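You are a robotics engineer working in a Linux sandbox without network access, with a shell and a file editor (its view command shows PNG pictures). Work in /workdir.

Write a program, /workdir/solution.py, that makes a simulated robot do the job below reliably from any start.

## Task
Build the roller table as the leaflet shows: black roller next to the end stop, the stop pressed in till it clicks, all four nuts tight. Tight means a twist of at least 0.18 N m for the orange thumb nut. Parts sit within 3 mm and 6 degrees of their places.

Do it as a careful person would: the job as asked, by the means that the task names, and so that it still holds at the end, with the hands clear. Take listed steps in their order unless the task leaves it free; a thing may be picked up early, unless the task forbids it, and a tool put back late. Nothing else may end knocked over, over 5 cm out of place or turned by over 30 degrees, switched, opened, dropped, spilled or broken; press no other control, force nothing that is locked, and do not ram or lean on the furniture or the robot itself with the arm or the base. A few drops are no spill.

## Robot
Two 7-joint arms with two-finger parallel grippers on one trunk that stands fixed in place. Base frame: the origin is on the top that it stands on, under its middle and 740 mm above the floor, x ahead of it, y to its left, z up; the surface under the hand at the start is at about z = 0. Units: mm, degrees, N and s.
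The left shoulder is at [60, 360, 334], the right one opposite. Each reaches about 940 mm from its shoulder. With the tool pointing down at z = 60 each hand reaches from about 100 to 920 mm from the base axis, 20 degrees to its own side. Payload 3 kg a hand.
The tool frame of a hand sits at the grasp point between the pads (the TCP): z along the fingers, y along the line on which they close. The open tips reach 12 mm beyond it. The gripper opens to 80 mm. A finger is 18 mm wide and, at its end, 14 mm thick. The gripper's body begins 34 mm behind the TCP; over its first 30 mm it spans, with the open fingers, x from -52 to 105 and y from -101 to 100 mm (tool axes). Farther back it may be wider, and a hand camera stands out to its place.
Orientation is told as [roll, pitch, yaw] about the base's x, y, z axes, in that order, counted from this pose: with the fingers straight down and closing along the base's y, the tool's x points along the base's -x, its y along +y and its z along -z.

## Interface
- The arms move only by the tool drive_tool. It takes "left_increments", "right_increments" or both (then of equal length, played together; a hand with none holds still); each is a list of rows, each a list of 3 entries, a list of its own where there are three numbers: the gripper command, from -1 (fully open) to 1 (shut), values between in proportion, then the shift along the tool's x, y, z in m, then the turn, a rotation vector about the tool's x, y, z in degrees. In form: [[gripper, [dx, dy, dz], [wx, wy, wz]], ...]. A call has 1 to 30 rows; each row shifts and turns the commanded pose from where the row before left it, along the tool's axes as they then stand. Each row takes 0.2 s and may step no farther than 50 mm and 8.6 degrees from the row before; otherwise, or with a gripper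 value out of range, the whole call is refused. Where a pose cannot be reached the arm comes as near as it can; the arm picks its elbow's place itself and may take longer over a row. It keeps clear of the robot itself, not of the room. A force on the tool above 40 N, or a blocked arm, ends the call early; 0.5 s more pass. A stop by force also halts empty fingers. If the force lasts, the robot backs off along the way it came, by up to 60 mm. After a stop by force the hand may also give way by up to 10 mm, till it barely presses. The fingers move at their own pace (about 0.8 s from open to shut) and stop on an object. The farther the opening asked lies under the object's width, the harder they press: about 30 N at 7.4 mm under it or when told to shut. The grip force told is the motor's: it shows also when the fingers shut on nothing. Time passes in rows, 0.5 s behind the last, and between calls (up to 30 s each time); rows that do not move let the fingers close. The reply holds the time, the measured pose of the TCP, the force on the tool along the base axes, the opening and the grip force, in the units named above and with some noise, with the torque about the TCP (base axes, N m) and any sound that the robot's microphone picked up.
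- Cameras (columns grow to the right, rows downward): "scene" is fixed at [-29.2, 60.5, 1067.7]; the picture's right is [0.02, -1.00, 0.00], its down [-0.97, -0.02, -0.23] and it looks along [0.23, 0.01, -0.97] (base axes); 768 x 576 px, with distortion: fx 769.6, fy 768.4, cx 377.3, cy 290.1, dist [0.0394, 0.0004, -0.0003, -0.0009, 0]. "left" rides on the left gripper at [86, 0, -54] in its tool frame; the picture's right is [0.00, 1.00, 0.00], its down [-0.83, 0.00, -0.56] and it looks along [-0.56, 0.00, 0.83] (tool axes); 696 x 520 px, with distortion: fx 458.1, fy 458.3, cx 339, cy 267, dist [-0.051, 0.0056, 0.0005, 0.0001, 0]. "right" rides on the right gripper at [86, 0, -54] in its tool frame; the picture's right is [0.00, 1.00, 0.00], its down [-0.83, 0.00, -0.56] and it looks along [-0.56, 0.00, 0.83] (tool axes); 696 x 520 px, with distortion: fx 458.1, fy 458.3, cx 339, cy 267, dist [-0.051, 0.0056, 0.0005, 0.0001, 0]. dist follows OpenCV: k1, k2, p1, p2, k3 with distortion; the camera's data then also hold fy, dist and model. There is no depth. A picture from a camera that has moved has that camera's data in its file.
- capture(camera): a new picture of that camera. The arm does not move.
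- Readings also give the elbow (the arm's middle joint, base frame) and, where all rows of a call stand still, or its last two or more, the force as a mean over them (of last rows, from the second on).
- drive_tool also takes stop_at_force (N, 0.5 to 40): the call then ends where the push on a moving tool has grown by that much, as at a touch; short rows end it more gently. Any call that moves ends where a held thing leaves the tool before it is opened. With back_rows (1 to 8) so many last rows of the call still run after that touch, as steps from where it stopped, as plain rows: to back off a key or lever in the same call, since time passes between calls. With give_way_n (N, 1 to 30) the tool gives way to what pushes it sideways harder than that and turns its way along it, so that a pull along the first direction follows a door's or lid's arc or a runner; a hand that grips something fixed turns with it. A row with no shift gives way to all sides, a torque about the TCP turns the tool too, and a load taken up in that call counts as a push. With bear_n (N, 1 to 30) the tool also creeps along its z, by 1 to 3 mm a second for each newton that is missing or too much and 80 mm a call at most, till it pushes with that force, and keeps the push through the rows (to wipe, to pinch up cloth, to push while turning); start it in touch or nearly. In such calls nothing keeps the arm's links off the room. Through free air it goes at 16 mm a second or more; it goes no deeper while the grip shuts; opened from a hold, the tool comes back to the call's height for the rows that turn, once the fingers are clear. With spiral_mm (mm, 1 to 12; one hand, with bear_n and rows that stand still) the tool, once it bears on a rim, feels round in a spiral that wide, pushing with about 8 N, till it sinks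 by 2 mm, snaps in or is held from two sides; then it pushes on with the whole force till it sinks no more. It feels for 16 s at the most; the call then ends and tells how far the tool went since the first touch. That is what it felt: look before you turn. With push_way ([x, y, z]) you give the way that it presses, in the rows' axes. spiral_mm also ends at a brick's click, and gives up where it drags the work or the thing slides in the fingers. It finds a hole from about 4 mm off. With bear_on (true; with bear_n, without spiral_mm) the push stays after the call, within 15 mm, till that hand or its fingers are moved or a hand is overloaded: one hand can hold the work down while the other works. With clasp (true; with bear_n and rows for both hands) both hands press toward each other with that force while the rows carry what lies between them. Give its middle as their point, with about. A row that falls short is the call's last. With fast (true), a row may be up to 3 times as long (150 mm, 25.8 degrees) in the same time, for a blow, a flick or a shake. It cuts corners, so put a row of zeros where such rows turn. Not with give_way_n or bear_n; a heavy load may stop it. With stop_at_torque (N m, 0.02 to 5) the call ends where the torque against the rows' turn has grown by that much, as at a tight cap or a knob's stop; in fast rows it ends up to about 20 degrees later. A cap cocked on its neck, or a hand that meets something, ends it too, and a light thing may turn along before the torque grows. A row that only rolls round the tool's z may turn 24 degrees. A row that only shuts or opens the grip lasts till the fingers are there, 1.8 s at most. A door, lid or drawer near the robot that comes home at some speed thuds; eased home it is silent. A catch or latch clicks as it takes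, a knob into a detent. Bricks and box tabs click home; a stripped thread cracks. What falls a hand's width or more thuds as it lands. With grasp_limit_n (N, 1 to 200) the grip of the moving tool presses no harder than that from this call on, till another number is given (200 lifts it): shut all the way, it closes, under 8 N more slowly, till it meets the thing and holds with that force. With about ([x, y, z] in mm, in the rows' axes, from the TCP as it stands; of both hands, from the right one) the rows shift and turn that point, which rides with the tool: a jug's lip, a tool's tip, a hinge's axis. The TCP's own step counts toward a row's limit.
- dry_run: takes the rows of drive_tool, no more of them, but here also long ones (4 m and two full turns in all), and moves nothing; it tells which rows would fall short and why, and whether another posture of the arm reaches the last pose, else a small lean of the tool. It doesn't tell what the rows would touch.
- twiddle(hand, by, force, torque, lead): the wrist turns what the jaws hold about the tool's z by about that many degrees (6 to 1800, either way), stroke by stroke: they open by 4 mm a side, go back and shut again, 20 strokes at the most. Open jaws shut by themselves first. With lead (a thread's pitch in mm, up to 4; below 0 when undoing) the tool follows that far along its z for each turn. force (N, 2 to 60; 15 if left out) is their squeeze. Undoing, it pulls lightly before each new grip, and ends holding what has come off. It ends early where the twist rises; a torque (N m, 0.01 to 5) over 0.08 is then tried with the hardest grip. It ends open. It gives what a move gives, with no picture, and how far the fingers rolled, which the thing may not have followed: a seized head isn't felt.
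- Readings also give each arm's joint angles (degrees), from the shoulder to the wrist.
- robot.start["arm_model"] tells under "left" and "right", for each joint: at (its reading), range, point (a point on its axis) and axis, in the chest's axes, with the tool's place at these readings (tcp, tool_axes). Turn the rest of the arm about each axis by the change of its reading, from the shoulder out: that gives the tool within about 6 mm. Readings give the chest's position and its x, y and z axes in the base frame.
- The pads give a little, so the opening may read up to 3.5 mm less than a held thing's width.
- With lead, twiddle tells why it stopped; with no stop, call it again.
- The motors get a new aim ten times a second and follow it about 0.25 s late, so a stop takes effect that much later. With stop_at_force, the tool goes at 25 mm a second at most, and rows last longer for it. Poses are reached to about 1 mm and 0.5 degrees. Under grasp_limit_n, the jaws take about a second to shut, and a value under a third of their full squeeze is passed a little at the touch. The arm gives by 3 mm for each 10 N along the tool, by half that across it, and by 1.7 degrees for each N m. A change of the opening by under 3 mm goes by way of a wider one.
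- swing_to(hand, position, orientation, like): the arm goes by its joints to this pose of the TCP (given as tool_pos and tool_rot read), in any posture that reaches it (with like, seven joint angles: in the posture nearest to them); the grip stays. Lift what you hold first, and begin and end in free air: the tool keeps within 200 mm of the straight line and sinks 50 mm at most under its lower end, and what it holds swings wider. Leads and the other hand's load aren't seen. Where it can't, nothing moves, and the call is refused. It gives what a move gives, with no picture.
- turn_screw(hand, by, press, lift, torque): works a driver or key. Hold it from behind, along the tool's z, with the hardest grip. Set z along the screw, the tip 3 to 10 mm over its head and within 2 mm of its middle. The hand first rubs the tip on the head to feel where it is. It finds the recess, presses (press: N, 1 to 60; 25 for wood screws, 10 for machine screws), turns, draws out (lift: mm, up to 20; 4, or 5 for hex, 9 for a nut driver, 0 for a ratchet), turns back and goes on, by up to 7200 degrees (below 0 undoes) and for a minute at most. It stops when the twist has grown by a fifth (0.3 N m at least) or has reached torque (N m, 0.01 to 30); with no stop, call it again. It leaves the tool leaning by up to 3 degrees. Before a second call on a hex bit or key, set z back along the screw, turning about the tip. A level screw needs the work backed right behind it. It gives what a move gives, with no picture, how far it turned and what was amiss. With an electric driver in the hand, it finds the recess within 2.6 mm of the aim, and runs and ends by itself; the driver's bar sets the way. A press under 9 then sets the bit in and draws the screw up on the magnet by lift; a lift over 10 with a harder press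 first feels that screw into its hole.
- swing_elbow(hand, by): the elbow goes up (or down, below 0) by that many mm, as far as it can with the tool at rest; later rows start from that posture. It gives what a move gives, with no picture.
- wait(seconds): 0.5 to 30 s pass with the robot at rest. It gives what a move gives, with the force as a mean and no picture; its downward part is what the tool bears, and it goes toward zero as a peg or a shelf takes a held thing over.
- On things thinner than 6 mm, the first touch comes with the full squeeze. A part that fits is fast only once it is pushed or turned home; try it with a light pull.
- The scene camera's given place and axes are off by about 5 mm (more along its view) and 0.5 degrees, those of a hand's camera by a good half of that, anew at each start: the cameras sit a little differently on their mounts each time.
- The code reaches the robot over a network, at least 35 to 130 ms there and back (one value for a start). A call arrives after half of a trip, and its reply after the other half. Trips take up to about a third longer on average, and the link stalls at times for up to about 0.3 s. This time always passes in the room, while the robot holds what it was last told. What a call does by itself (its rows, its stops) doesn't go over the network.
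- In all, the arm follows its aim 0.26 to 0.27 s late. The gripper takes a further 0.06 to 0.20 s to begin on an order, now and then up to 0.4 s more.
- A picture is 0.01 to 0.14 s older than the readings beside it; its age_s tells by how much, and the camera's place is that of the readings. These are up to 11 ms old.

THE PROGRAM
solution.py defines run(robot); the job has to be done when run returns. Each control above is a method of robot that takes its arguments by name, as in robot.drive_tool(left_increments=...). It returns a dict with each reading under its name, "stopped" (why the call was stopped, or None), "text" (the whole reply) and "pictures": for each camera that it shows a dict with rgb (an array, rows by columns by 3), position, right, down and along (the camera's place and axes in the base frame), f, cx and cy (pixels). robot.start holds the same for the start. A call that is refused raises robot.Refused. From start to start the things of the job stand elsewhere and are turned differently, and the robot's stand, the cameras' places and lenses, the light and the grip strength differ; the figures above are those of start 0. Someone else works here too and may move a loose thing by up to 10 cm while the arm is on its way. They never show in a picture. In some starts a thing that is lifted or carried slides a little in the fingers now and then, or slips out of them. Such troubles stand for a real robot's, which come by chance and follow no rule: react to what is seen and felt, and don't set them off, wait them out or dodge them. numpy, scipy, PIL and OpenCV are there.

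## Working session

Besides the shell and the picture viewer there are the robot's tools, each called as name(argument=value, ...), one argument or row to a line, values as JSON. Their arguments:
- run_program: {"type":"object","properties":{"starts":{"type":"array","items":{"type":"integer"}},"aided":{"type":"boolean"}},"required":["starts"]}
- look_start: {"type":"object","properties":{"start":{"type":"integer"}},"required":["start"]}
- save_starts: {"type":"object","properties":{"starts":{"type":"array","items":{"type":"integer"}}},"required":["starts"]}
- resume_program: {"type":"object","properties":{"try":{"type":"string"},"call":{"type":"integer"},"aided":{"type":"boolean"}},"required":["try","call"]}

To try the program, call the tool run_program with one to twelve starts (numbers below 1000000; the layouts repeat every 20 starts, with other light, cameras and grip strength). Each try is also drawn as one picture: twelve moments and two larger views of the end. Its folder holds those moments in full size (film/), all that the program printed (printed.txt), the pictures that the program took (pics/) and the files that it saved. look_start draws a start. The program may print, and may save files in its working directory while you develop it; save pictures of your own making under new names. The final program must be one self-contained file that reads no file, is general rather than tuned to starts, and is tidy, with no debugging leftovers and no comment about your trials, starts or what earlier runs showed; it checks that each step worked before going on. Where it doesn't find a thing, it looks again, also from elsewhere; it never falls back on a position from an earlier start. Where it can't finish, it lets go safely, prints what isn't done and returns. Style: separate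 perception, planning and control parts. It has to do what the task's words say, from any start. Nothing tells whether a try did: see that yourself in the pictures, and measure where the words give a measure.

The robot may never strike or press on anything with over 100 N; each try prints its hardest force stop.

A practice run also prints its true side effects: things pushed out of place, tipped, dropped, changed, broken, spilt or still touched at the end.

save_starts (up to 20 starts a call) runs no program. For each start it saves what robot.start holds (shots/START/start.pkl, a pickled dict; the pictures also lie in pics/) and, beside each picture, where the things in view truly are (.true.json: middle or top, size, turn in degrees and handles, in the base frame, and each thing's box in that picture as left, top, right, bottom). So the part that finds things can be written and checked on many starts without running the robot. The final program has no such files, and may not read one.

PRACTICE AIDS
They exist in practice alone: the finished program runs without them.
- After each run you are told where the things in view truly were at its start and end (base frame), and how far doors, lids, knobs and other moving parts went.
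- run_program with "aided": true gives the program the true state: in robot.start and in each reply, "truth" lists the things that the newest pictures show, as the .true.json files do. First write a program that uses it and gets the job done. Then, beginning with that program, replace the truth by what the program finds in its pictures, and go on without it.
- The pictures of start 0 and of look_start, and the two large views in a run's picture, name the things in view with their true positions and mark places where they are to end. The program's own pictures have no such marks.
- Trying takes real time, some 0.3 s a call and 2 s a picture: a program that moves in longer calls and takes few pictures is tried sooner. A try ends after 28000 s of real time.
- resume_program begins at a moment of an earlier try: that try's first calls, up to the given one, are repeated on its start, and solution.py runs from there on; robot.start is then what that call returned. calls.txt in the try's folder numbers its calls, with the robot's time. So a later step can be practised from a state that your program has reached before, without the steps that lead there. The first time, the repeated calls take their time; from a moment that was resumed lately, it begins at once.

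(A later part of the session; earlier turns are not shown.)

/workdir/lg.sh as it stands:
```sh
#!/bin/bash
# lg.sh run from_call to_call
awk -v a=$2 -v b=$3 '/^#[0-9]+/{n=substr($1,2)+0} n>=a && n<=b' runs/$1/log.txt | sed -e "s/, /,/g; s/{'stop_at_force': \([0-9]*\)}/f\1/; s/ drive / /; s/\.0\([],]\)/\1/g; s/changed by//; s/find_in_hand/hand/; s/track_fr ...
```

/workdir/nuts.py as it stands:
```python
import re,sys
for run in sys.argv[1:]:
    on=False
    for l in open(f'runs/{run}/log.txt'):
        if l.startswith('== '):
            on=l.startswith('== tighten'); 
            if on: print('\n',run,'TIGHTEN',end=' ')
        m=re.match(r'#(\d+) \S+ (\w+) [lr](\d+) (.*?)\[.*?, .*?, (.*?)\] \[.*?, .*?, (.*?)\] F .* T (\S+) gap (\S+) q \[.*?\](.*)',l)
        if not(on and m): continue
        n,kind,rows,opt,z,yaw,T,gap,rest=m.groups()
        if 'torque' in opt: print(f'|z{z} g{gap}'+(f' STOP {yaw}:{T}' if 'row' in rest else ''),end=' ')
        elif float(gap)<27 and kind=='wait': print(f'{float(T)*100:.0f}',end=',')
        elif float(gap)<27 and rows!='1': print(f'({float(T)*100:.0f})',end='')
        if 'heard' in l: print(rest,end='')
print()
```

run_program(
  starts=[44,52,53,54,55,56,57,58,59,60,61,62],
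)

```text
start 44: the program ran to its end; ended at 1052 s after 500 calls; force stops 0; side effects: none; picture: runs/037_start44/film.png
truly, at the start (base frame, mm): roller table frame middle [265.0, 123.0, 36.0], turned -93.0 degrees; silver roller middle [288.0, 544.0, 21.0], turned -100.0 degrees; silver roller middle [278.0, 481.0, 21.0], turned -100.0 degrees; silver roller middle [267.0, 418.0, 21.0], turned -100.0 degrees; silver roller middle [256.0, 355.0, 21.0], turned -100.0 degrees; silver roller middle [246.0, -76.0, 21.0], turned -92.0 degrees; black brake roller middle [244.0, -136.0, 21.0], turned -92.0 degrees; purple guide rail middle [337.0, 438.0, 14.0], turned -100.0 degrees; purple guide rail middle [341.0, -180.0, 14.0], turned -92.0 degrees; orange thumb nut middle [216.0, -230.0, 16.0], turned -92.0 degrees; orange thumb nut middle [214.0, -285.0, 16.0], turned -92.0 degrees; orange thumb nut middle [272.0, -232.0, 16.0], turned -92.0 degrees; orange thumb nut middle [270.0, -287.0, 16.0], turned -92.0 degrees; pink end stop middle [245.0, -182.0, 33.0], turned -92.0 degrees; leaflet middle [505.0, 78.0, 133.0], turned -92.0 degrees; second window handle middle [779.0, -394.0, 607.0], turned to 0.0 degrees (shut 0.0, open 90.0)
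truly, at the end (base frame, mm): roller table frame middle [264.0, 121.0, 36.0], turned -93.0 degrees; silver roller middle [270.0, 235.0, 41.0], turned -93.0 degrees; silver roller middle [267.0, 195.0, 41.0], turned -93.0 degrees; silver roller middle [265.0, 156.0, 41.0], turned -93.0 degrees; silver roller middle [264.0, 116.0, 41.0], turned -93.0 degrees; silver roller middle [262.0, 76.0, 41.0], turned -93.0 degrees; black brake roller middle [258.0, 35.0, 41.0], turned -93.0 degrees; purple guide rail middle [309.0, 133.0, 56.0], turned -93.0 degrees; purple guide rail middle [221.0, 137.0, 56.0], turned -93.0 degrees; orange thumb nut middle [312.0, 213.0, 69.0], turned -126.0 degrees; orange thumb nut middle [216.0, 58.0, 69.0], turned -21.0 degrees; orange thumb nut middle [304.0, 53.0, 69.0], turned -137.0 degrees; orange thumb nut middle [224.0, 217.0, 69.0], turned -127.0 degrees; pink end stop middle [257.0, -7.0, 55.0], turned -93.0 degrees; left parts board of the roller table middle [272.0, 450.0, 8.0], turned -100.0 degrees; green cloth middle [458.0, -706.0, 15.0]
truly, parts that move: second window handle turns from 0 (shut) to 90 (open) degrees: 0 at the start, 0 to 0 on the way, 0 at the end
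The roller table is built.

start 52: the program ran to its end; ended at 1140 s after 540 calls; force stops 0; side effects: none; picture: runs/037_start52/film.png
truly, at the start (base frame, mm): roller table frame middle [280.0, 127.0, 36.0], turned -85.0 degrees; silver roller middle [251.0, 480.0, 21.0], turned -76.0 degrees; silver roller middle [266.0, 417.0, 21.0], turned -76.0 degrees; silver roller middle [281.0, 355.0, 21.0], turned -76.0 degrees; silver roller middle [230.0, -76.0, 21.0], turned -90.0 degrees; black brake roller middle [230.0, -136.0, 21.0], turned -90.0 degrees; purple guide rail middle [322.0, 464.0, 14.0], turned -76.0 degrees; purple guide rail middle [329.0, -176.0, 14.0], turned -90.0 degrees; orange thumb nut middle [205.0, -231.0, 16.0], turned -90.0 degrees; orange thumb nut middle [205.0, -286.0, 16.0], turned -90.0 degrees; orange thumb nut middle [261.0, -231.0, 16.0], turned -90.0 degrees; orange thumb nut middle [261.0, -286.0, 16.0], turned -90.0 degrees; pink end stop middle [233.0, -182.0, 33.0], turned -90.0 degrees; leaflet middle [504.0, 232.0, 133.0], turned -93.0 degrees; right parts board of the roller table middle [263.0, -176.0, 8.0], turned -90.0 degrees
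truly, at the end (base frame, mm): roller table frame middle [280.0, 126.0, 36.0], turned -85.0 degrees; silver roller middle [271.0, 239.0, 41.0], turned -85.0 degrees; silver roller middle [274.0, 200.0, 41.0], turned -85.0 degrees; silver roller middle [277.0, 159.0, 41.0], turned -85.0 degrees; silver roller middle [281.0, 120.0, 41.0], turned -85.0 degrees; silver roller middle [284.0, 80.0, 41.0], turned -85.0 degrees; black brake roller middle [288.0, 40.0, 41.0], turned -85.0 degrees; purple guide rail middle [236.0, 136.0, 56.0], turned -85.0 degrees; purple guide rail middle [323.0, 144.0, 56.0], turned -85.0 degrees; orange thumb nut middle [315.0, 223.0, 69.0], turned 79.0 degrees; orange thumb nut middle [228.0, 216.0, 69.0], turned -109.0 degrees; orange thumb nut middle [329.0, 64.0, 69.0], turned -106.0 degrees; orange thumb nut middle [242.0, 56.0, 69.0], turned -107.0 degrees; pink end stop middle [291.0, -2.0, 55.0], turned -85.0 degrees; left parts board of the roller table middle [258.0, 448.0, 8.0], turned -76.0 degrees; green cloth middle [458.0, -706.0, 15.0]
nut: the nut slipped out of the fingers
The roller table is built.

start 53: the program ran to its end; ended at 1185 s after 558 calls; force stops 0; side effects: none; picture: runs/037_start53/film.png
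truly, at the start (base frame, mm): roller table frame middle [296.0, 140.0, 36.0], turned -87.0 degrees; silver roller middle [263.0, 540.0, 21.0], turned -90.0 degrees; silver roller middle [263.0, 476.0, 21.0], turned -90.0 degrees; silver roller middle [263.0, 412.0, 21.0], turned -90.0 degrees; silver roller middle [263.0, 348.0, 21.0], turned -90.0 degrees; silver roller middle [230.0, -76.0, 21.0], turned -90.0 degrees; black brake roller middle [230.0, -136.0, 21.0], turned -90.0 degrees; purple guide rail middle [329.0, 444.0, 14.0], turned -90.0 degrees; purple guide rail middle [329.0, -176.0, 14.0], turned -90.0 degrees; orange thumb nut middle [205.0, -231.0, 16.0], turned -90.0 degrees; orange thumb nut middle [205.0, -286.0, 16.0], turned -90.0 degrees; orange thumb nut middle [261.0, -231.0, 16.0], turned -90.0 degrees; orange thumb nut middle [261.0, -286.0, 16.0], turned -90.0 degrees; pink end stop middle [233.0, -182.0, 33.0], turned -90.0 degrees; leaflet middle [541.0, 139.0, 133.0], turned -91.0 degrees; left parts board of the roller table middle [263.0, 444.0, 8.0], turned -90.0 degrees
truly, at the end (base frame, mm): roller table frame middle [295.0, 137.0, 36.0], turned -87.0 degrees; silver roller middle [289.0, 251.0, 41.0], turned -87.0 degrees; silver roller middle [292.0, 211.0, 41.0], turned -87.0 degrees; silver roller middle [293.0, 171.0, 41.0], turned -87.0 degrees; silver roller middle [296.0, 132.0, 41.0], turned -87.0 degrees; silver roller middle [298.0, 92.0, 41.0], turned 93.0 degrees; black brake roller middle [299.0, 51.0, 41.0], turned -87.0 degrees; purple guide rail middle [338.0, 153.0, 56.0], turned -87.0 degrees; purple guide rail middle [251.0, 150.0, 56.0], turned -87.0 degrees; orange thumb nut middle [334.0, 233.0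, 69.0], turned -120.0 degrees; orange thumb nut middle [246.0, 229.0, 69.0], turned -178.0 degrees; orange thumb nut middle [343.0, 73.0, 69.0], turned -117.0 degrees; orange thumb nut middle [255.0, 69.0, 69.0], turned -120.0 degrees; pink end stop middle [302.0, 9.0, 55.0], turned -87.0 degrees; left parts board of the roller table middle [263.0, 444.0, 8.0], turned -90.0 degrees; green cloth middle [458.0, -706.0, 15.0]
black roller: the black roller slipped out of the fingers
silver roller: the silver roller slipped out of the fingers
nut: the frame is no longer where it was
The roller table is built.

start 54: the program ran to its end; ended at 1035 s after 477 calls; force stops 0; side effects: none; picture: runs/037_start54/film.png
truly, at the start (base frame, mm): roller table frame middle [278.0, 133.0, 36.0], turned -86.0 degrees; silver roller middle [259.0, 545.0, 21.0], turned -91.0 degrees; silver roller middle [258.0, 481.0, 21.0], turned -91.0 degrees; silver roller middle [258.0, 417.0, 21.0], turned -91.0 degrees; silver roller middle [257.0, 353.0, 21.0], turned -91.0 degrees; silver roller middle [230.0, -76.0, 21.0], turned -90.0 degrees; black brake roller middle [230.0, -136.0, 21.0], turned -90.0 degrees; purple guide rail middle [324.0, 449.0, 14.0], turned -91.0 degrees; purple guide rail middle [329.0, -176.0, 14.0], turned -90.0 degrees; orange thumb nut middle [205.0, -231.0, 16.0], turned -90.0 degrees; orange thumb nut middle [261.0, -231.0, 16.0], turned -90.0 degrees; pink end stop middle [233.0, -182.0, 33.0], turned -90.0 degrees; leaflet middle [514.0, 247.0, 133.0], turned -98.0 degrees; right parts board of the roller table middle [263.0, -176.0, 8.0], turned -90.0 degrees
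truly, at the end (base frame, mm): roller table frame middle [277.0, 131.0, 36.0], turned -87.0 degrees; silver roller middle [270.0, 244.0, 41.0], turned -87.0 degrees; silver roller middle [276.0, 165.0, 41.0], turned -87.0 degrees; silver roller middle [277.0, 125.0, 41.0], turned -87.0 degrees; silver roller middle [274.0, 205.0, 41.0], turned 93.0 degrees; silver roller middle [281.0, 85.0, 41.0], turned -87.0 degrees; black brake roller middle [283.0, 45.0, 41.0], turned -87.0 degrees; purple guide rail middle [320.0, 147.0, 56.0], turned -87.0 degrees; purple guide rail middle [233.0, 142.0, 56.0], turned -87.0 degrees; orange thumb nut middle [316.0, 227.0, 69.0], turned -124.0 degrees; orange thumb nut middle [228.0, 222.0, 69.0], turned -115.0 degrees; orange thumb nut middle [325.0, 68.0, 69.0], turned -116.0 degrees; orange thumb nut middle [237.0, 62.0, 69.0], turned -120.0 degrees; pink end stop middle [285.0, 3.0, 55.0], turned -87.0 degrees; left parts board of the roller table middle [258.0, 451.0, 8.0], turned -91.0 degrees; green cloth middle [458.0, -706.0, 15.0]
The roller table is built.

start 55: the program ran to its end; ended at 1370 s after 607 calls; force stops 1, the hardest at 40 N; side effects: none; picture: runs/037_start55/film.png
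truly, at the start (base frame, mm): roller table frame middle [256.0, 130.0, 36.0], turned -88.0 degrees; silver roller middle [290.0, 552.0, 21.0], turned -96.0 degrees; silver roller middle [283.0, 488.0, 21.0], turned -96.0 degrees; silver roller middle [276.0, 425.0, 21.0], turned -96.0 degrees; silver roller middle [269.0, 361.0, 21.0], turned -96.0 degrees; silver roller middle [230.0, -76.0, 21.0], turned -90.0 degrees; black brake roller middle [230.0, -136.0, 21.0], turned -90.0 degrees; purple guide rail middle [345.0, 449.0, 14.0], turned -96.0 degrees; purple guide rail middle [329.0, -176.0, 14.0], turned -90.0 degrees; orange thumb nut middle [205.0, -231.0, 16.0], turned -90.0 degrees; orange thumb nut middle [205.0, -286.0, 16.0], turned -90.0 degrees; orange thumb nut middle [261.0, -231.0, 16.0], turned -90.0 degrees; orange thumb nut middle [261.0, -286.0, 16.0], turned -90.0 degrees; pink end stop middle [233.0, -182.0, 33.0], turned -90.0 degrees; leaflet middle [551.0, 137.0, 133.0], turned -101.0 degrees; right parts board of the roller table middle [263.0, -176.0, 8.0], turned -90.0 degrees
truly, at the end (base frame, mm): roller table frame middle [252.0, 124.0, 36.0], turned -88.0 degrees; silver roller middle [248.0, 238.0, 41.0], turned -88.0 degrees; silver roller middle [250.0, 198.0, 41.0], turned -88.0 degrees; silver roller middle [252.0, 158.0, 41.0], turned -88.0 degrees; silver roller middle [252.0, 119.0, 41.0], turned -88.0 degrees; silver roller middle [253.0, 79.0, 41.0], turned -88.0 degrees; black brake roller middle [254.0, 39.0, 41.0], turned -88.0 degrees; purple guide rail middle [295.0, 141.0, 56.0], turned -88.0 degrees; purple guide rail middle [207.0, 137.0, 56.0], turned -88.0 degrees; orange thumb nut middle [293.0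, 220.0, 69.0], turned -132.0 degrees; orange thumb nut middle [210.0, 57.0, 69.0], turned -135.0 degrees; orange thumb nut middle [298.0, 60.0, 69.0], turned -116.0 degrees; orange thumb nut middle [205.0, 217.0, 69.0], turned -118.0 degrees; pink end stop middle [256.0, -4.0, 55.0], turned -88.0 degrees; left parts board of the roller table middle [279.0, 456.0, 8.0], turned -96.0 degrees; green cloth middle [458.0, -706.0, 15.0]
silver roller: the left hand was stopped on its way
rail: the rail does not go in
The roller table is built.

start 56: the program ran to its end; ended at 1098 s after 513 calls; force stops 0; side effects: none; picture: runs/037_start56/film.png
truly, at the start (base frame, mm): roller table frame middle [297.0, 127.0, 36.0], turned -97.0 degrees; silver roller middle [249.0, 546.0, 21.0], turned -87.0 degrees; silver roller middle [252.0, 482.0, 21.0], turned -87.0 degrees; silver roller middle [255.0, 418.0, 21.0], turned -87.0 degrees; silver roller middle [259.0, 354.0, 21.0], turned -87.0 degrees; silver roller middle [230.0, -76.0, 21.0], turned -90.0 degrees; black brake roller middle [230.0, -136.0, 21.0], turned -90.0 degrees; purple guide rail middle [320.0, 453.0, 14.0], turned -87.0 degrees; purple guide rail middle [329.0, -176.0, 14.0], turned -90.0 degrees; orange thumb nut middle [205.0, -231.0, 16.0], turned -90.0 degrees; orange thumb nut middle [205.0, -286.0, 16.0], turned -90.0 degrees; orange thumb nut middle [261.0, -231.0, 16.0], turned -90.0 degrees; orange thumb nut middle [261.0, -286.0, 16.0], turned -90.0 degrees; pink end stop middle [233.0, -182.0, 33.0], turned -90.0 degrees; leaflet middle [546.0, 113.0, 133.0], turned -96.0 degrees; right parts board of the roller table middle [263.0, -176.0, 8.0], turned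 -90.0 degrees
truly, at the end (base frame, mm): roller table frame middle [298.0, 124.0, 36.0], turned -98.0 degrees; silver roller middle [312.0, 237.0, 41.0], turned -97.0 degrees; silver roller middle [308.0, 197.0, 41.0], turned 83.0 degrees; silver roller middle [302.0, 157.0, 41.0], turned -98.0 degrees; silver roller middle [298.0, 118.0, 41.0], turned -97.0 degrees; silver roller middle [291.0, 78.0, 41.0], turned -98.0 degrees; black brake roller middle [287.0, 39.0, 41.0], turned -97.0 degrees; purple guide rail middle [256.0, 144.0, 56.0], turned -97.0 degrees; purple guide rail middle [343.0, 132.0, 56.0], turned -98.0 degrees; orange thumb nut middle [354.0, 211.0, 69.0], turned -131.0 degrees; orange thumb nut middle [267.0, 223.0, 69.0], turned -133.0 degrees; orange thumb nut middle [333.0, 52.0, 69.0], turned -131.0 degrees; orange thumb nut middle [245.0, 64.0, 69.0], turned -111.0 degrees; pink end stop middle [281.0, -3.0, 55.0], turned -98.0 degrees; left parts board of the roller table middle [254.0, 450.0, 8.0], turned -87.0 degrees; green cloth middle [458.0, -706.0, 15.0]
nut: the nut is no longer where it was
The roller table is built.

start 57: the program ran to its end; ended at 1034 s after 492 calls; force stops 0; side effects: none; picture: runs/037_start57/film.png
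truly, at the start (base frame, mm): roller table frame middle [273.0, 133.0, 36.0], turned -99.0 degrees; silver roller middle [276.0, 544.0, 21.0], turned -91.0 degrees; silver roller middle [275.0, 480.0, 21.0], turned -91.0 degrees; silver roller middle [274.0, 417.0, 21.0], turned -91.0 degrees; silver roller middle [273.0, 353.0, 21.0], turned -91.0 degrees; silver roller middle [230.0, -76.0, 21.0], turned -90.0 degrees; black brake roller middle [230.0, -136.0, 21.0], turned -90.0 degrees; purple guide rail middle [341.0, 448.0, 14.0], turned -91.0 degrees; purple guide rail middle [329.0, -176.0, 14.0], turned -90.0 degrees; orange thumb nut middle [205.0, -231.0, 16.0], turned -90.0 degrees; orange thumb nut middle [205.0, -286.0, 16.0], turned -90.0 degrees; orange thumb nut middle [261.0, -231.0, 16.0], turned -90.0 degrees; orange thumb nut middle [261.0, -286.0, 16.0], turned -90.0 degrees; pink end stop middle [233.0, -182.0, 33.0], turned -90.0 degrees; leaflet middle [552.0, 133.0, 133.0], turned -98.0 degrees; second window handle middle [779.0, -393.0, 607.0], turned to 0.0 degrees (shut 0.0, open 90.0)
truly, at the end (base frame, mm): roller table frame middle [272.0, 127.0, 36.0], turned -99.0 degrees; silver roller middle [289.0, 240.0, 41.0], turned -99.0 degrees; silver roller middle [283.0, 200.0, 41.0], turned -99.0 degrees; silver roller middle [277.0, 161.0, 41.0], turned 81.0 degrees; silver roller middle [271.0, 121.0, 41.0], turned -99.0 degrees; silver roller middle [265.0, 82.0, 41.0], turned -99.0 degrees; black brake roller middle [258.0, 42.0, 41.0], turned -99.0 degrees; purple guide rail middle [230.0, 147.0, 56.0], turned -99.0 degrees; purple guide rail middle [317.0, 135.0, 56.0], turned -99.0 degrees; orange thumb nut middle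 [330.0, 213.0, 69.0], turned -114.0 degrees; orange thumb nut middle [218.0, 68.0, 69.0], turned -120.0 degrees; orange thumb nut middle [305.0, 55.0, 69.0], turned -115.0 degrees; orange thumb nut middle [243.0, 226.0, 69.0], turned -128.0 degrees; pink end stop middle [252.0, 0.0, 55.0], turned -99.0 degrees; left parts board of the roller table middle [275.0, 449.0, 8.0], turned -91.0 degrees; green cloth middle [458.0, -706.0, 15.0]
truly, parts that move: second window handle turns from 0 (shut) to 90 (open) degrees: 0 at the start, 0 to 0 on the way, 0 at the end
The roller table is built.

start 58: the program ran to its end; ended at 1061 s after 513 calls; force stops 0; side effects: none; picture: runs/037_start58/film.png
truly, at the start (base frame, mm): roller table frame middle [275.0, 140.0, 36.0], turned -91.0 degrees; silver roller middle [276.0, 492.0, 21.0], turned -87.0 degrees; silver roller middle [280.0, 428.0, 21.0], turned -87.0 degrees; silver roller middle [284.0, 364.0, 21.0], turned -87.0 degrees; silver roller middle [237.0, -76.0, 21.0], turned -91.0 degrees; black brake roller middle [236.0, -136.0, 21.0], turned -91.0 degrees; purple guide rail middle [344.0, 463.0, 14.0], turned -87.0 degrees; purple guide rail middle [334.0, -177.0, 14.0], turned -91.0 degrees; orange thumb nut middle [210.0, -230.0, 16.0], turned -91.0 degrees; orange thumb nut middle [209.0, -285.0, 16.0], turned -91.0 degrees; orange thumb nut middle [265.0, -231.0, 16.0], turned -91.0 degrees; orange thumb nut middle [265.0, -286.0, 16.0], turned -91.0 degrees; pink end stop middle [238.0, -182.0, 33.0], turned -91.0 degrees; leaflet middle [551.0, 85.0, 133.0], turned -103.0 degrees; right parts board of the roller table middle [268.0, -176.0, 8.0], turned -91.0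 degrees; left parts board of the roller table middle [278.0, 460.0, 8.0], turned -87.0 degrees
truly, at the end (base frame, mm): roller table frame middle [272.0, 135.0, 36.0], turned -92.0 degrees; silver roller middle [276.0, 249.0, 41.0], turned -92.0 degrees; silver roller middle [275.0, 208.0, 41.0], turned -92.0 degrees; silver roller middle [274.0, 169.0, 41.0], turned -92.0 degrees; silver roller middle [273.0, 129.0, 41.0], turned -92.0 degrees; silver roller middle [272.0, 89.0, 41.0], turned -92.0 degrees; black brake roller middle [269.0, 49.0, 41.0], turned -92.0 degrees; purple guide rail middle [317.0, 147.0, 56.0], turned -92.0 degrees; purple guide rail middle [229.0, 150.0, 56.0], turned -92.0 degrees; orange thumb nut middle [319.0, 227.0, 69.0], turned -111.0 degrees; orange thumb nut middle [226.0, 70.0, 69.0], turned -137.0 degrees; orange thumb nut middle [314.0, 67.0, 69.0], turned -122.0 degrees; orange thumb nut middle [231.0, 230.0, 69.0], turned -128.0 degrees; pink end stop middle [269.0, 7.0, 55.0], turned -92.0 degrees; left parts board of the roller table middle [278.0, 460.0, 8.0], turned -87.0 degrees; green cloth middle [458.0, -706.0, 15.0]
The roller table is built.

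start 59: the program ran to its end; ended at 1116 s after 522 calls; force stops 0; side effects: none; picture: runs/037_start59/film.png
truly, at the start (base frame, mm): roller table frame middle [291.0, 139.0, 36.0], turned -81.0 degrees; silver roller middle [282.0, 549.0, 21.0], turned -91.0 degrees; silver roller middle [281.0, 485.0, 21.0], turned -91.0 degrees; silver roller middle [280.0, 421.0, 21.0], turned -91.0 degrees; silver roller middle [278.0, 357.0, 21.0], turned -91.0 degrees; silver roller middle [230.0, -76.0, 21.0], turned -90.0 degrees; black brake roller middle [230.0, -136.0, 21.0], turned -90.0 degrees; purple guide rail middle [346.0, 451.0, 14.0], turned -91.0 degrees; purple guide rail middle [329.0, -176.0, 14.0], turned -90.0 degrees; orange thumb nut middle [205.0, -231.0, 16.0], turned -90.0 degrees; orange thumb nut middle [205.0, -286.0, 16.0], turned -90.0 degrees; orange thumb nut middle [261.0, -231.0, 16.0], turned -90.0 degrees; orange thumb nut middle [261.0, -286.0, 16.0], turned -90.0 degrees; pink end stop middle [233.0, -182.0, 33.0], turned -90.0 degrees; leaflet middle [515.0, 36.0, 133.0], turned -85.0 degrees; right parts board of the roller table middle [263.0, -176.0, 8.0], turned -90.0 degrees
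truly, at the end (base frame, mm): roller table frame middle [291.0, 136.0, 36.0], turned -81.0 degrees; silver roller middle [273.0, 249.0, 41.0], turned -81.0 degrees; silver roller middle [280.0, 209.0, 41.0], turned 99.0 degrees; silver roller middle [286.0, 169.0, 41.0], turned -81.0 degrees; silver roller middle [292.0, 130.0, 41.0], turned -81.0 degrees; silver roller middle [299.0, 91.0, 41.0], turned -81.0 degrees; black brake roller middle [305.0, 51.0, 41.0], turned -81.0 degrees; purple guide rail middle [332.0, 156.0, 56.0], turned -81.0 degrees; purple guide rail middle [245.0, 143.0, 56.0], turned -81.0 degrees; orange thumb nut middle [319.0, 236.0, 69.0], turned -134.0 degrees; orange thumb nut middle [232.0, 222.0, 69.0], turned -125.0 degrees; orange thumb nut middle [345.0, 78.0, 69.0], turned -125.0 degrees; orange thumb nut middle [258.0, 64.0, 69.0], turned -130.0 degrees; pink end stop middle [312.0, 10.0, 55.0], turned -81.0 degrees; left parts board of the roller table middle [280.0, 453.0, 8.0], turned -91.0 degrees; green cloth middle [458.0, -706.0, 15.0]
nut: the nut is no longer where it was
nut: the right hand was stopped on its way
The roller table is built.

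start 60: the program ran to its end; ended at 1233 s after 562 calls; force stops 0; side effects: none; picture: runs/037_start60/film.png
truly, at the start (base frame, mm): roller table frame middle [297.0, 126.0, 36.0], turned -90.0 degrees; silver roller middle [271.0, 537.0, 21.0], turned -90.0 degrees; silver roller middle [270.0, 473.0, 21.0], turned -90.0 degrees; silver roller middle [270.0, 409.0, 21.0], turned -90.0 degrees; silver roller middle [270.0, 345.0, 21.0], turned -90.0 degrees; silver roller middle [232.0, -79.0, 21.0], turned -90.0 degrees; black brake roller middle [232.0, -139.0, 21.0], turned -90.0 degrees; purple guide rail middle [336.0, 441.0, 14.0], turned -90.0 degrees; purple guide rail middle [330.0, -180.0, 14.0], turned -90.0 degrees; orange thumb nut middle [206.0, -234.0, 16.0], turned -90.0 degrees; orange thumb nut middle [206.0, -289.0, 16.0], turned -90.0 degrees; orange thumb nut middle [262.0, -234.0, 16.0], turned -90.0 degrees; orange thumb nut middle [262.0, -289.0, 16.0], turned -90.0 degrees; pink end stop middle [234.0, -185.0, 33.0], turned -90.0 degrees; leaflet middle [513.0, 252.0, 133.0], turned -93.0 degrees; second window handle middle [779.0, -394.0, 607.0], turned to 0.0 degrees (shut 0.0, open 90.0)
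truly, at the end (base frame, mm): roller table frame middle [297.0, 123.0, 36.0], turned -90.0 degrees; silver roller middle [297.0, 237.0, 41.0], turned -90.0 degrees; silver roller middle [297.0, 197.0, 41.0], turned -90.0 degrees; silver roller middle [298.0, 157.0, 41.0], turned -90.0 degrees; silver roller middle [296.0, 118.0, 41.0], turned -90.0 degrees; silver roller middle [297.0, 78.0, 41.0], turned -90.0 degrees; black brake roller middle [297.0, 37.0, 41.0], turned -90.0 degrees; purple guide rail middle [341.0, 136.0, 56.0], turned -91.0 degrees; purple guide rail middle [253.0, 137.0, 56.0], turned -90.0 degrees; orange thumb nut middle [341.0, 217.0, 69.0], turned -111.0 degrees; orange thumb nut middle [253.0, 217.0, 69.0], turned -119.0 degrees; orange thumb nut middle [340.0, 57.0, 69.0], turned -148.0 degrees; orange thumb nut middle [252.0, 57.0, 69.0], turned -124.0 degrees; pink end stop middle [296.0, -5.0, 55.0], turned -90.0 degrees; left parts board of the roller table middle [270.0, 435.0, 8.0], turned -90.0 degrees; green cloth middle [458.0, -706.0, 15.0]
truly, parts that move: second window handle turns from 0 (shut) to 90 (open) degrees: 0 at the start, 0 to 0 on the way, 0 at the end
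silver roller: the silver roller slipped out of the fingers
nut: the nut is no longer where it was
nut: the nut slipped out of the fingers
The roller table is built.

start 61: the program ran to its end; ended at 1104 s after 508 calls; force stops 0; side effects: none; picture: runs/037_start61/film.png
truly, at the start (base frame, mm): roller table frame middle [283.0, 136.0, 36.0], turned -91.0 degrees; silver roller middle [289.0, 537.0, 21.0], turned -89.0 degrees; silver roller middle [290.0, 473.0, 21.0], turned -89.0 degrees; silver roller middle [291.0, 409.0, 21.0], turned -89.0 degrees; silver roller middle [293.0, 345.0, 21.0], turned -89.0 degrees; silver roller middle [230.0, -76.0, 21.0], turned -90.0 degrees; black brake roller middle [230.0, -136.0, 21.0], turned -90.0 degrees; purple guide rail middle [357.0, 442.0, 14.0], turned -89.0 degrees; purple guide rail middle [329.0, -176.0, 14.0], turned -90.0 degrees; orange thumb nut middle [205.0, -231.0, 16.0], turned -90.0 degrees; orange thumb nut middle [205.0, -286.0, 16.0], turned -90.0 degrees; orange thumb nut middle [261.0, -231.0, 16.0], turned -90.0 degrees; orange thumb nut middle [261.0, -286.0, 16.0], turned -90.0 degrees; pink end stop middle [233.0, -182.0, 33.0], turned -90.0 degrees; leaflet middle [544.0, 137.0, 133.0], turned -90.0 degrees; right parts board of the roller table middle [263.0, -176.0, 8.0], turned -90.0 degrees
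truly, at the end (base frame, mm): roller table frame middle [282.0, 134.0, 36.0], turned -92.0 degrees; silver roller middle [287.0, 248.0, 41.0], turned -92.0 degrees; silver roller middle [285.0, 207.0, 41.0], turned -92.0 degrees; silver roller middle [284.0, 167.0, 41.0], turned -92.0 degrees; silver roller middle [283.0, 128.0, 41.0], turned -92.0 degrees; silver roller middle [280.0, 88.0, 41.0], turned -92.0 degrees; black brake roller middle [281.0, 48.0, 41.0], turned -92.0 degrees; purple guide rail middle [327.0, 146.0, 56.0], turned -92.0 degrees; purple guide rail middle [239.0, 149.0, 56.0], turned -92.0 degrees; orange thumb nut middle [329.0, 226.0, 69.0], turned -130.0 degrees; orange thumb nut middle [241.0, 229.0, 69.0], turned -123.0 degrees; orange thumb nut middle [325.0, 67.0, 69.0], turned -121.0 degrees; orange thumb nut middle [237.0, 69.0, 69.0], turned -128.0 degrees; pink end stop middle [279.0, 6.0, 55.0], turned -92.0 degrees; left parts board of the roller table middle [291.0, 439.0, 8.0], turned -89.0 degrees; green cloth middle [458.0, -706.0, 15.0]
rail: the rail is no longer where it was
The roller table is built.

start 62: the program ran to its end; ended at 1082 s after 534 calls; force stops 0; side effects: none; picture: runs/037_start62/film.png
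truly, at the start (base frame, mm): roller table frame middle [251.0, 135.0, 36.0], turned -83.0 degrees; silver roller middle [256.0, 548.0, 21.0], turned -90.0 degrees; silver roller middle [256.0, 484.0, 21.0], turned -90.0 degrees; silver roller middle [256.0, 420.0, 21.0], turned -90.0 degrees; silver roller middle [256.0, 356.0, 21.0], turned -90.0 degrees; silver roller middle [230.0, -76.0, 21.0], turned -90.0 degrees; black brake roller middle [230.0, -136.0, 21.0], turned -90.0 degrees; purple guide rail middle [322.0, 451.0, 14.0], turned -90.0 degrees; purple guide rail middle [329.0, -176.0, 14.0], turned -90.0 degrees; orange thumb nut middle [205.0, -231.0, 16.0], turned -90.0 degrees; orange thumb nut middle [205.0, -286.0, 16.0], turned -90.0 degrees; orange thumb nut middle [261.0, -231.0, 16.0], turned -90.0 degrees; orange thumb nut middle [261.0, -286.0, 16.0], turned -90.0 degrees; pink end stop middle [233.0, -182.0, 33.0], turned -90.0 degrees; leaflet middle [535.0, 199.0, 133.0], turned -79.0 degrees; right parts board of the roller table middle [263.0, -176.0, 8.0], turned -90.0 degrees
truly, at the end (base frame, mm): roller table frame middle [251.0, 131.0, 36.0], turned -83.0 degrees; silver roller middle [237.0, 244.0, 41.0], turned -83.0 degrees; silver roller middle [242.0, 204.0, 41.0], turned -83.0 degrees; silver roller middle [247.0, 164.0, 41.0], turned -83.0 degrees; silver roller middle [252.0, 125.0, 41.0], turned -83.0 degrees; silver roller middle [256.0, 85.0, 41.0], turned -83.0 degrees; black brake roller middle [260.0, 45.0, 41.0], turned -83.0 degrees; purple guide rail middle [293.0, 151.0, 56.0], turned -83.0 degrees; purple guide rail middle [205.0, 140.0, 56.0], turned -83.0 degrees; orange thumb nut middle [284.0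, 229.0, 69.0], turned -112.0 degrees; orange thumb nut middle [215.0, 60.0, 69.0], turned -157.0 degrees; orange thumb nut middle [302.0, 70.0, 69.0], turned -115.0 degrees; orange thumb nut middle [196.0, 219.0, 69.0], turned -126.0 degrees; pink end stop middle [266.0, 4.0, 55.0], turned -83.0 degrees; left parts board of the roller table middle [256.0, 453.0, 8.0], turned -90.0 degrees; green cloth middle [458.0, -706.0, 15.0]
The roller table is built.
```

```bash
cd /workdir; python sm2.py 037_start55 037_start53 037_start59 | cut -c1-220; python nuts.py 037_start5{2,5,9} | sed 's/|z[0-9.]* g[0-9.]* //g' | cut -c1-200
```

```text
##### 037_start55

29 end stop R t30 x1 l0 hand(0.3,-0.1,-2.1,-1|0.78) h9.1 h-2.0
46 black R t-10 x9 l16 hand(0.5,-0.1,-0.5,-1|0.55) h6.7 h-0.5 fr(1.1,-0.9,0.3|0.88,200)
62 silver R t15 x18 l8 hand(-0.4,0.1,0.3,1|0.64) h11.3 h-0.6
78 silver L t20 x24 l0 hand(0.1,-0.1,0.4,-0|0.8) h8.0 h1.9 fr(2.1,-0.9,-0.3|0.79,302)
97 silver L t20 x2 l0 hand(0.0,-0.1,-0.1,1|0.84) h16.2 h-0.6 fr(1.3,-0.5,-0.1|0.8,248)
115 silver L t20 x2 l12 !122 left hand was stopped on its way
122 recover
136 silver L t15 x23 l0 hand(-0.1,-0.2,1.2,1|0.72) h2.5 fr(1.1,-0.2,-0.1|0.86,266)
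150 silver L t30 x19 l16 hand(0.4,-0.2,-0.0,0|0.81) h19.7 h12.1 h1.6 fr(-0.6,-1.4,0.7|0.9,215)
166 rail L t15 x-3 l0 hand(0.7,-0.2,0.1,-0|0.73) h4.5
180 rail R t10 x-3 l0 hand(-2.9,-0.1,0.2,0|0.55) h21.2 h21.1 h21.6 h21.5 fr(-0.0,0.1,-0.0|0.88,57) h21.4 h18.8 h18.8 !213 rail does not go in
213 recover
230 rail R t10 x-3 l0 hand(0.0,0.0,-0.0,-0|0.71) h0.6 fr(-0.0,-0.1,-0.0|1.0,6) fr(-0.0,-0.1,-0.0|1.0,6)
244 nut R t25 x2 l0 R t0 x0 l0 hand(-0.0,0.0,0.0,1|0.56) h5.7 T fr(-0.1,-0.2,-0.1|1.0,28)
272 tighten  fr(-0.1,0.1,0.2|0.71,56) straddle right 306.0
317 nut R t35 x2 l0 R t0 x0 l0 hand(0.2,0.0,0.0,1|0.52) h6.2 T fr(1.4,-0.1,0.1|0.93,29)
348 tighten  straddle right 300.0
405 nut R t40 x2 l0 R t0 x0 l0 hand(0.6,0.0,-0.0,0|0.47) fr(-0.4,-0.6,-0.1|0.95,57) h5.9 T
434 tighten  straddle right 300.0
480 nut R t30 x2 l0 R t0 x0 l0 hand(-0.4,0.0,0.0,1|0.53) fr(0.3,0.4,0.1|0.82,34) h8.6 h6.0 T fr(0.2,-1.0,-0.4|0.77,30)
511 tighten  fr(0.4,-0.2,-0.5|0.66,38) straddle right 114.0 !607 The roller table is built.
##### 037_start53

32 end stop R t30 x1 l0 hand(0.1,-0.2,0.6,0|0.9) h1.4
49 black R t-10 x9 l16 !56 black roller slipped out of fingers
56 recover
65 black R t10 x18 l14 hand(0.1,-0.4,0.7,-1|0.66) h18.1 h0.2
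80 silver L t0 x0 l16 !90 silver roller slipped out of fingers
90 recover
101 silver L t0 x0 l16 hand(-0.2,-0.1,0.3,0|0.79) h-0.2
115 silver L t25 x2 l0 hand(-0.5,-0.0,0.2,1|0.82) h19.0 h12.1 h10.1 h9.4 h0.5
138 silver L t25 x19 l0 hand(0.5,0.1,0.6,0|0.68) h0.2
152 silver L t20 x2 l16 hand(-0.3,-0.0,-0.1,1|0.8) h-0.4
168 silver L t25 x2 l16 hand(-0.5,-0.1,0.2,1|0.81) h11.6 h-0.0
184 rail L t20 x-2 l0 hand(0.1,-0.1,0.4,0|0.65) h0.2
198 rail R t10 x-3 l0 hand(0.5,-0.2,0.0,0|0.69) h-0.1 fr(-0.2,0.2,-0.1|1.0,11)
213 nut R t25 x2 l0 R t0 x0 l0 hand(0.2,-0.2,0.0,0|0.58) h6.1 T fr(-0.1,0.4,0.1|0.85,47)
242 tighten  straddle right 300.0
287 nut R t35 x2 l0 R t0 x0 l0 hand(0.1,-0.4,0.0,0|0.56) h6.3 T fr(-0.1,0.6,0.1|0.96,23)
315 tighten  straddle right 306.0
362 nut R t30 x2 l0 R t0 x0 l0 hand(0.2,-0.2,-0.0,2|0.58) fr(-0.1,-0.4,-0.2|1.0,49) h6.1 T
392 tighten  straddle right 306.0
440 nut R t40 x2 l0 R t0 x0 l0 hand(0.1,-0.2,0.0,2|0.58) fr(1.3,1.0,-0.2|0.53,57) fr(1.0,-1.9,-1.0|0.53,38) !464 frame is no longer where it was
464 recover
483 nut R t0 x0 l0 hand(0.3,-0.2,0.0,1|0.6) fr(-0.4,-0.5,0.1|0.86,22) h5.9 T
499 tighten  straddle right 306.0 !558 The roller table is built.
##### 037_start59

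28 end stop R t30 x1 l0 hand(0.4,0.0,0.1,0|0.84) h0.1
43 black R t-10 x9 l16 hand(0.1,-0.0,0.1,-0|0.72) h-0.1
59 silver L t0 x0 l16 hand(-0.2,-0.3,-0.0,0|0.8) h-0.1
77 silver L t20 x24 l0 hand(0.4,0.1,0.0,-0|0.69) h-0.6
92 silver L t20 x2 l0 hand(-0.5,-0.1,-0.1,1|0.84) h0.1
107 silver L t20 x2 l16 hand(0.1,-0.2,-0.2,1|0.82) h0.1
121 silver L t25 x2 l16 hand(-0.4,-0.3,-0.2,1|0.81) h-0.4
137 rail L t15 x-3 l0 hand(-0.1,-0.3,0.6,-0|0.71) h0.5
153 rail R t10 x-3 l0 hand(0.0,-0.0,0.1,0|0.74) h0.1 fr(-0.8,0.2,0.1|1.0,11)
168 nut R t25 x2 l0 R t0 x0 l0 hand(0.1,0.0,0.0,0|0.68) fr(1.1,-0.8,0.1|1.0,96) h6.0 T
198 tighten  straddle right 300.0
243 nut R t35 x2 l0 !246 nut is no longer where it was
246 recover
256 nut R t20 x1 l0 !260 right hand was stopped on its way
260 recover
271 nut R t25 x2 l0 R t0 x0 l0 hand(-0.7,0.0,0.0,3|0.61) h6.8 T fr(0.2,0.6,0.1|0.93,29)
310 tighten  straddle right 306.0
356 nut R t30 x2 l0 R t0 x0 l0 hand(0.3,0.0,-0.0,1|0.68) fr(0.1,0.0,0.0|1.0,35) h6.0 T
385 tighten  straddle right 300.0
440 nut R t40 x2 l0 R t0 x0 l0 hand(0.3,-0.0,0.0,1|0.68) fr(1.0,-0.3,-0.2|0.88,24) h5.9 T
470 tighten  straddle right 288.0 !522 The roller table is built.

 037_start52 TIGHTEN STOP 165.1:-0.06 (7)(12)(20)(20)(15)(26)(24)(34)(28)(27)(27)(18)(17)(11)(14)(13)(10)(5)(2)(5)
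 037_start52 TIGHTEN STOP -155.5:0.0 (9)(12)(18)(16)(12)(17)(16)(16)(10)(9)(4)(3)(-2)(-9)(-5)(20)(30)(23)(27)(40)
 037_start52 TIGHTEN STOP -150.2:0.02 (8)(18)(20)(22)(21)(23)(26)(27)(30)(36)
 037_start52 TIGHTEN STOP 119.3:-0.02 (13)(14)(18)(13)(17)(15)(28)(23)(32)(37)
 037_start55 TIGHTEN STOP -161.8:-0.01 (8)(13)(2)(20)(10)(27)(31)(39)
 037_start55 TIGHTEN STOP 173.4:-0.06 (8)(5)(13)(19)(7)(27)(19)(32)(21)(26)(31)(26)(21)(-2)(11)(4)(-1)(29)(36)(52)
 037_start55 TIGHTEN STOP -178.5:0.14 (13)(11)(15)(24)(19)(23)(27)(32)(42)
 037_start55 TIGHTEN STOP 161.4:-0.04 (3)(2)(5)(9)(7)(18)(18)(15)(30)(33)(43)
 037_start59 TIGHTEN STOP 148.2:-0.05 (6)(10)(10)(15)(17)(23)(20)(33)(39)
 037_start59 TIGHTEN STOP -144.8:-0.03 (3)(10)(16)(7)(16)(20)(27)(40)(32)
 037_start59 TIGHTEN STOP 172.9:-0.08 (12)(7)(9)(19)(16)(18)(25)(25)(29)(15)(11)(12)(3)(-3)(-14)(16)(33)(29)(37)
 037_start59 TIGHTEN STOP 109.0:-0.05 (3)(6)(16)(17)(23)(13)(26)(23)(28)(32)(53)
```

```bash
cd /workdir && ./lg.sh 037_start55 115 123 200; echo; ./lg.sh 037_start55 180 214 190; echo; ./lg.sh 037_start59 256 261 200
```

```text
#115 look
   fit frame [1.29,-0.46,0,0,0,-0.1] 0.8 248
   fit check_seat silver [0.86,0.42,0,-0,0,0] 0.93 121
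== build_in silver
#116 dry every row is in reach
   plan (0,'left',5.9,[283,489,21],[1.6,0,9.9],[0,20,0],[-60,0,41],12,(25,-4.5),[-0,20,-6]) 32
#117 307.4 l13  [299.1,486.5,79.9] [-0.1,19.9,-6.4] F [0.5,0.1,0.1] T -0.04 gap 41.9 q [-13,167,-14]  
#118 308.4 l2  [302.4,486.6,77.5] [-0.1,19.9,-6.4] F [-0.1,-0.1,1.2] T 0.0 gap 41.9 q [-12,166,-14]  
#119 look
   fit refit silver [0.12,0.8,0,-0,0,-0.12] 0.88 128
#120 312.2 l14 f6 [285.7,488.5,29.6] [-0.1,19.9,-6.4] F [-0.2,-0.3,-0.1] T -0.02 gap 41.9 q [-14,167,-11]  
#121 314.2 l1  [285.7,488.6,29.5] [-0.1,19.9,-6.1] F [-0.3,0.1,0] T 0.0 gap 25.4 q [-14,167,-11]  
#122 315.2 l4  [285.5,488.6,30.9] [-0.1,19.9,-6.1] F [0.1,0.1,0.4] T -0.01 gap 23.6 q [-14,167,-11] row 2: the force on the tool passed its limit at 40 N (the readings are from after  
silver: the left hand was stopped on its way
== recover
== put_down
#123 316.7 l4  [285.7,488.7,52.2] [-0.1,19.9,-6] F [0.3,0,0.1] T -0.03 gap 23.6 q [-14,168,-12]  

#180 look
   fit frame [0.2,0.03,0,-0,-0,-0.03] 0.92 115
   fit check_seat rail [-0.5,0.99,-0,-0,0,-0.05] 1.0 75
== build_in rail
#181 456.6 l26  [379.8,538.9,341.8] [0.2,34.2,0.3] F [-0.2,-0.1,0.5] T -0.01 gap 27.9 q [-16,128,-17]  
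#182 dry every row is in reach
   plan (0,'right',0.9,[329,-176,14],[-3.2,0,9.9],[0,10,0],[0,-44,56],0,(18,-3.5),[-0,10,90]) 15
#183 461.0 r17  [328.1,-170.9,72.8] [-0.1,10.2,89.9] F [0.3,-0.8,-0.1] T 0.02 gap 39.5 q [-1,164,-32]  
#184 look
   fit refit rail [-0.01,1.41,0,0,-0,0.03] 0.71 96
#185 464.5 r13 f6 [328.2,-180.1,23.6] [-0.1,10.2,89.9] F [0.7,-0.4,-0.2] T 0.04 gap 39.5 q [-7,161,-23]  
#186 465.8 r1  [328.2,-180.1,23.5] [-0.1,10.2,89.9] F [-0.3,-0.1,-0.4] T 0.03 gap 17.2 q [-7,161,-23]  
#187 467.0 r3  [328.1,-180.3,35.6] [-0.1,10.3,89.9] F [-0.1,-0.3,-0.1] T -0.01 gap 17.2 q [-6,162,-25]  
== insert
#188 470.9 r15  [235,132.9,96.8] [0.1,10.1,92.2] F [-0.7,0.1,-1.1] T 0.01 gap 17.2 q [13,125,-12]  
#189 471.9 r2  [233,133.7,94.9] [0.1,10.1,92.2] F [-0.4,-0.2,-1.2] T 0.01 gap 17.2 q [13,125,-11]  
#190 look
   fit hand rail [-2.86,-0.05,0.2,-0,0.14,0.29] 0.55 34
   fit frame [-0.16,-0.08,-0,0,0,-0.02] 0.94 71
#191 473.9 r4  [205.9,136.4,89.7] [0.1,10.1,92.2] F [0.3,-0.5,-0.8] T 0.0 gap 17.2 q [14,126,-8]  
#192 475.0 r2  [208,135.4,91.8] [0.1,10.1,91.6] F [-0.2,0.6,-0.1] T -0.01 gap 17.2 q [14,126,-8]  
#193 476.1 r2  [208.1,135.8,89.9] [0.1,10.1,91.6] F [-0.1,0.2,-1.8] T 0.0 gap 17.2 q [14,126,-8]  
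#194 478.2 r29 f5 [208.5,135.1,86.5] [-0.4,10.2,92.1] F [0.3,-0.9,1.5] T -0.01 gap 17.2 q [13,126,-8] row 7: touch 
   height 21.2
#195 495.2 r5 {'bear_n': 4,'spiral_mm': 3.5} [209.9,136.6,86.4] [-0.3,9.8,90.7] F [0.3,-1.3,9.3] T -0.02 gap 17.2 q [14,126,-7]  ['the right tool went since the first touch: [1.3,1.2,0]']
   height 21.11
   height 21.11
#196 496.6 r3  [209.8,136.1,94.3] [-0.3,10.3,91.9] F [-0.2,-0.8,-1.1] T 0.04 gap 17.2 q [14,126,-8]  
#197 498.1 r4  [233.7,136.1,95.8] [0.1,10.2,92.8] F [0.9,-0.3,-0.8] T -0.02 gap 17.2 q [14,125,-11]  
#198 look
   fit hand rail [-3.01,0.04,0.5,-0,-0.04,-0.22] 0.65 30
   fit frame [0.14,0.11,-0,0,0,-0.02] 0.99 78
#199 500.0 r4  [207.2,138.3,90.1] [0.2,10.2,92.8] F [0.2,-0.2,-0.4] T -0.02 gap 17.2 q [15,126,-8]  
#200 501.1 r2  [207.1,138.5,88.2] [0.1,10.2,92.8] F [-0.2,0,-0.5] T 0.0 gap 17.2 q [15,126,-8]  
#201 503.0 r29 f5 [207.2,139.8,86.4] [0.1,9.8,92.3] F [0.4,-0.6,1.6] T -0.01 gap 17.2 q [15,126,-8] row 6: touch 
   height 21.6
#202 520.3 r5 {'bear_n': 4,'spiral_mm': 3.5} [206.8,140.3,86.3] [-0.3,9.9,92.4] F [-0.4,0.7,1.9] T 0.0 gap 17.2 q [15,126,-7]  ['the right tool went since the first touch: [-0.5,1.5,0]']
   height 21.5
   height 21.5
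#203 521.6 r3  [206.6,140.9,93] [-0.3,9.9,92.4] F [-0.4,-0.6,-1.7] T 0.03 gap 17.2 q [16,126,-8]  
#204 523.1 r4  [232.1,138.4,93.8] [0.2,10.4,92] F [0.1,0.7,0.5] T 0.03 gap 17.2 q [15,124,-10]  
#205 look
   fit hand rail [-3,0,-0.1,0,0.11,-0.07] 0.78 28
   fit frame [-0.03,0.09,-0,0,0,-0.03] 0.88 57
#206 525.1 r4  [233.6,142.3,94.7] [0.2,10,92.1] F [0,-0.2,-1.1] T 0.0 gap 17.2 q [15,124,-10]  
#207 look
   fit hand rail [-3,-0.01,-0.14,0,-0,0.01] 0.73 26
   fit frame [0.06,-0.21,-0,0,0,0.1] 0.88 65
#208 527.0 r4  [207.6,144.3,90.4] [0.2,10,92.1] F [-0.2,0.7,-0.3] T -0.02 gap 17.2 q [16,125,-8]  
#209 528.0 r2  [207.4,144.3,88.7] [0.2,10,92.1] F [0.6,0.2,-0.2] T -0.01 gap 17.2 q [16,125,-7]  
#210 530.0 r29 f5 [207.6,144.7,86.4] [0.2,9.9,92.1] F [0.1,0.8,1.1] T -0.01 gap 17.2 q [16,124,-7] row 6: touch 
   height 21.35
#211 547.2 r5 {'bear_n': 4,'spiral_mm': 3.5} [208.3,147.6,84.1] [-0.2,8.3,92.1] F [-0.3,0.1,3.6] T -0.07 gap 17.2 q [16,125,-7]  ['the right tool went since the first touch: [0.7,2.5,-2.1]']
   height 18.84
#212 564.1 r5 {'bear_n': 4,'spiral_mm': 3.5} [208.7,148.9,84] [-0.1,8.4,96.7] F [0.1,0.6,4.2] T -0.03 gap 17.2 q [17,125,-10]  ['the right tool went since the first touch: [0.3,1.2,-0.1]']
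   height 18.75
   height 18.75
#213 565.6 r4  [208.5,148.6,94.9] [-0.1,9,96.2] F [-0.5,1,-1] T -0.02 gap 17.2 q [18,125,-10]  
rail: the rail does not go in
== recover
== put_down
#214 569.6 r16  [324.3,-171,47.1] [0.2,10.2,89.5] F [0.2,-0.4,-0.2] T -0.02 gap 17.2 q [2,162,-25]  

#256 look
   stray nut [263,-218,20] -> ([263.5,-217,17.2],[-0,0,1],74) 4
   scene fra:289,151,0/-81 lea:419,29,0/-86 nut:205,-287,18/53 nut:261,-287,18/76 nut:264,-217,17/74 [[-0.19,-1.68,-1.76,-0.15,0.19,-0.32],[1.65,2.67,2.75,0.07,0.11,0]]
== build_in nut
   plan None 0
== relay
#257 dry every row is in reach
   plan (0,'right',3.8,[264,-217,17],[1.4,0,6.9],[0,20,0],[330,-176,18],0,(25.5,-7.5),[0,20,59]) 58
#258 568.9 r6  [272.9,-201.4,70.4] [0,19.9,59.3] F [0.9,0.2,-0.2] T -0.01 gap 41.7 q [-25,167,-9]  
#259 look
   fit refit nut [0.29,0.25,-0,0,0,0] 0.96 89
#260 572.2 r14 f6 [265.5,-213.7,28.3] [0.1,19.8,59.3] F [0.8,0.2,2.2] T -0.02 gap 41.7 q [-22,168,-12] row 13: touch 
nut: the right hand was stopped on its way
== recover
#261 573.5 r1  [265.3,-214.6,28.7] [0.1,19.8,59.3] F [1.2,-0.5,1.6] T 0.02 gap 46.2 q [-22,168,-13]  
```

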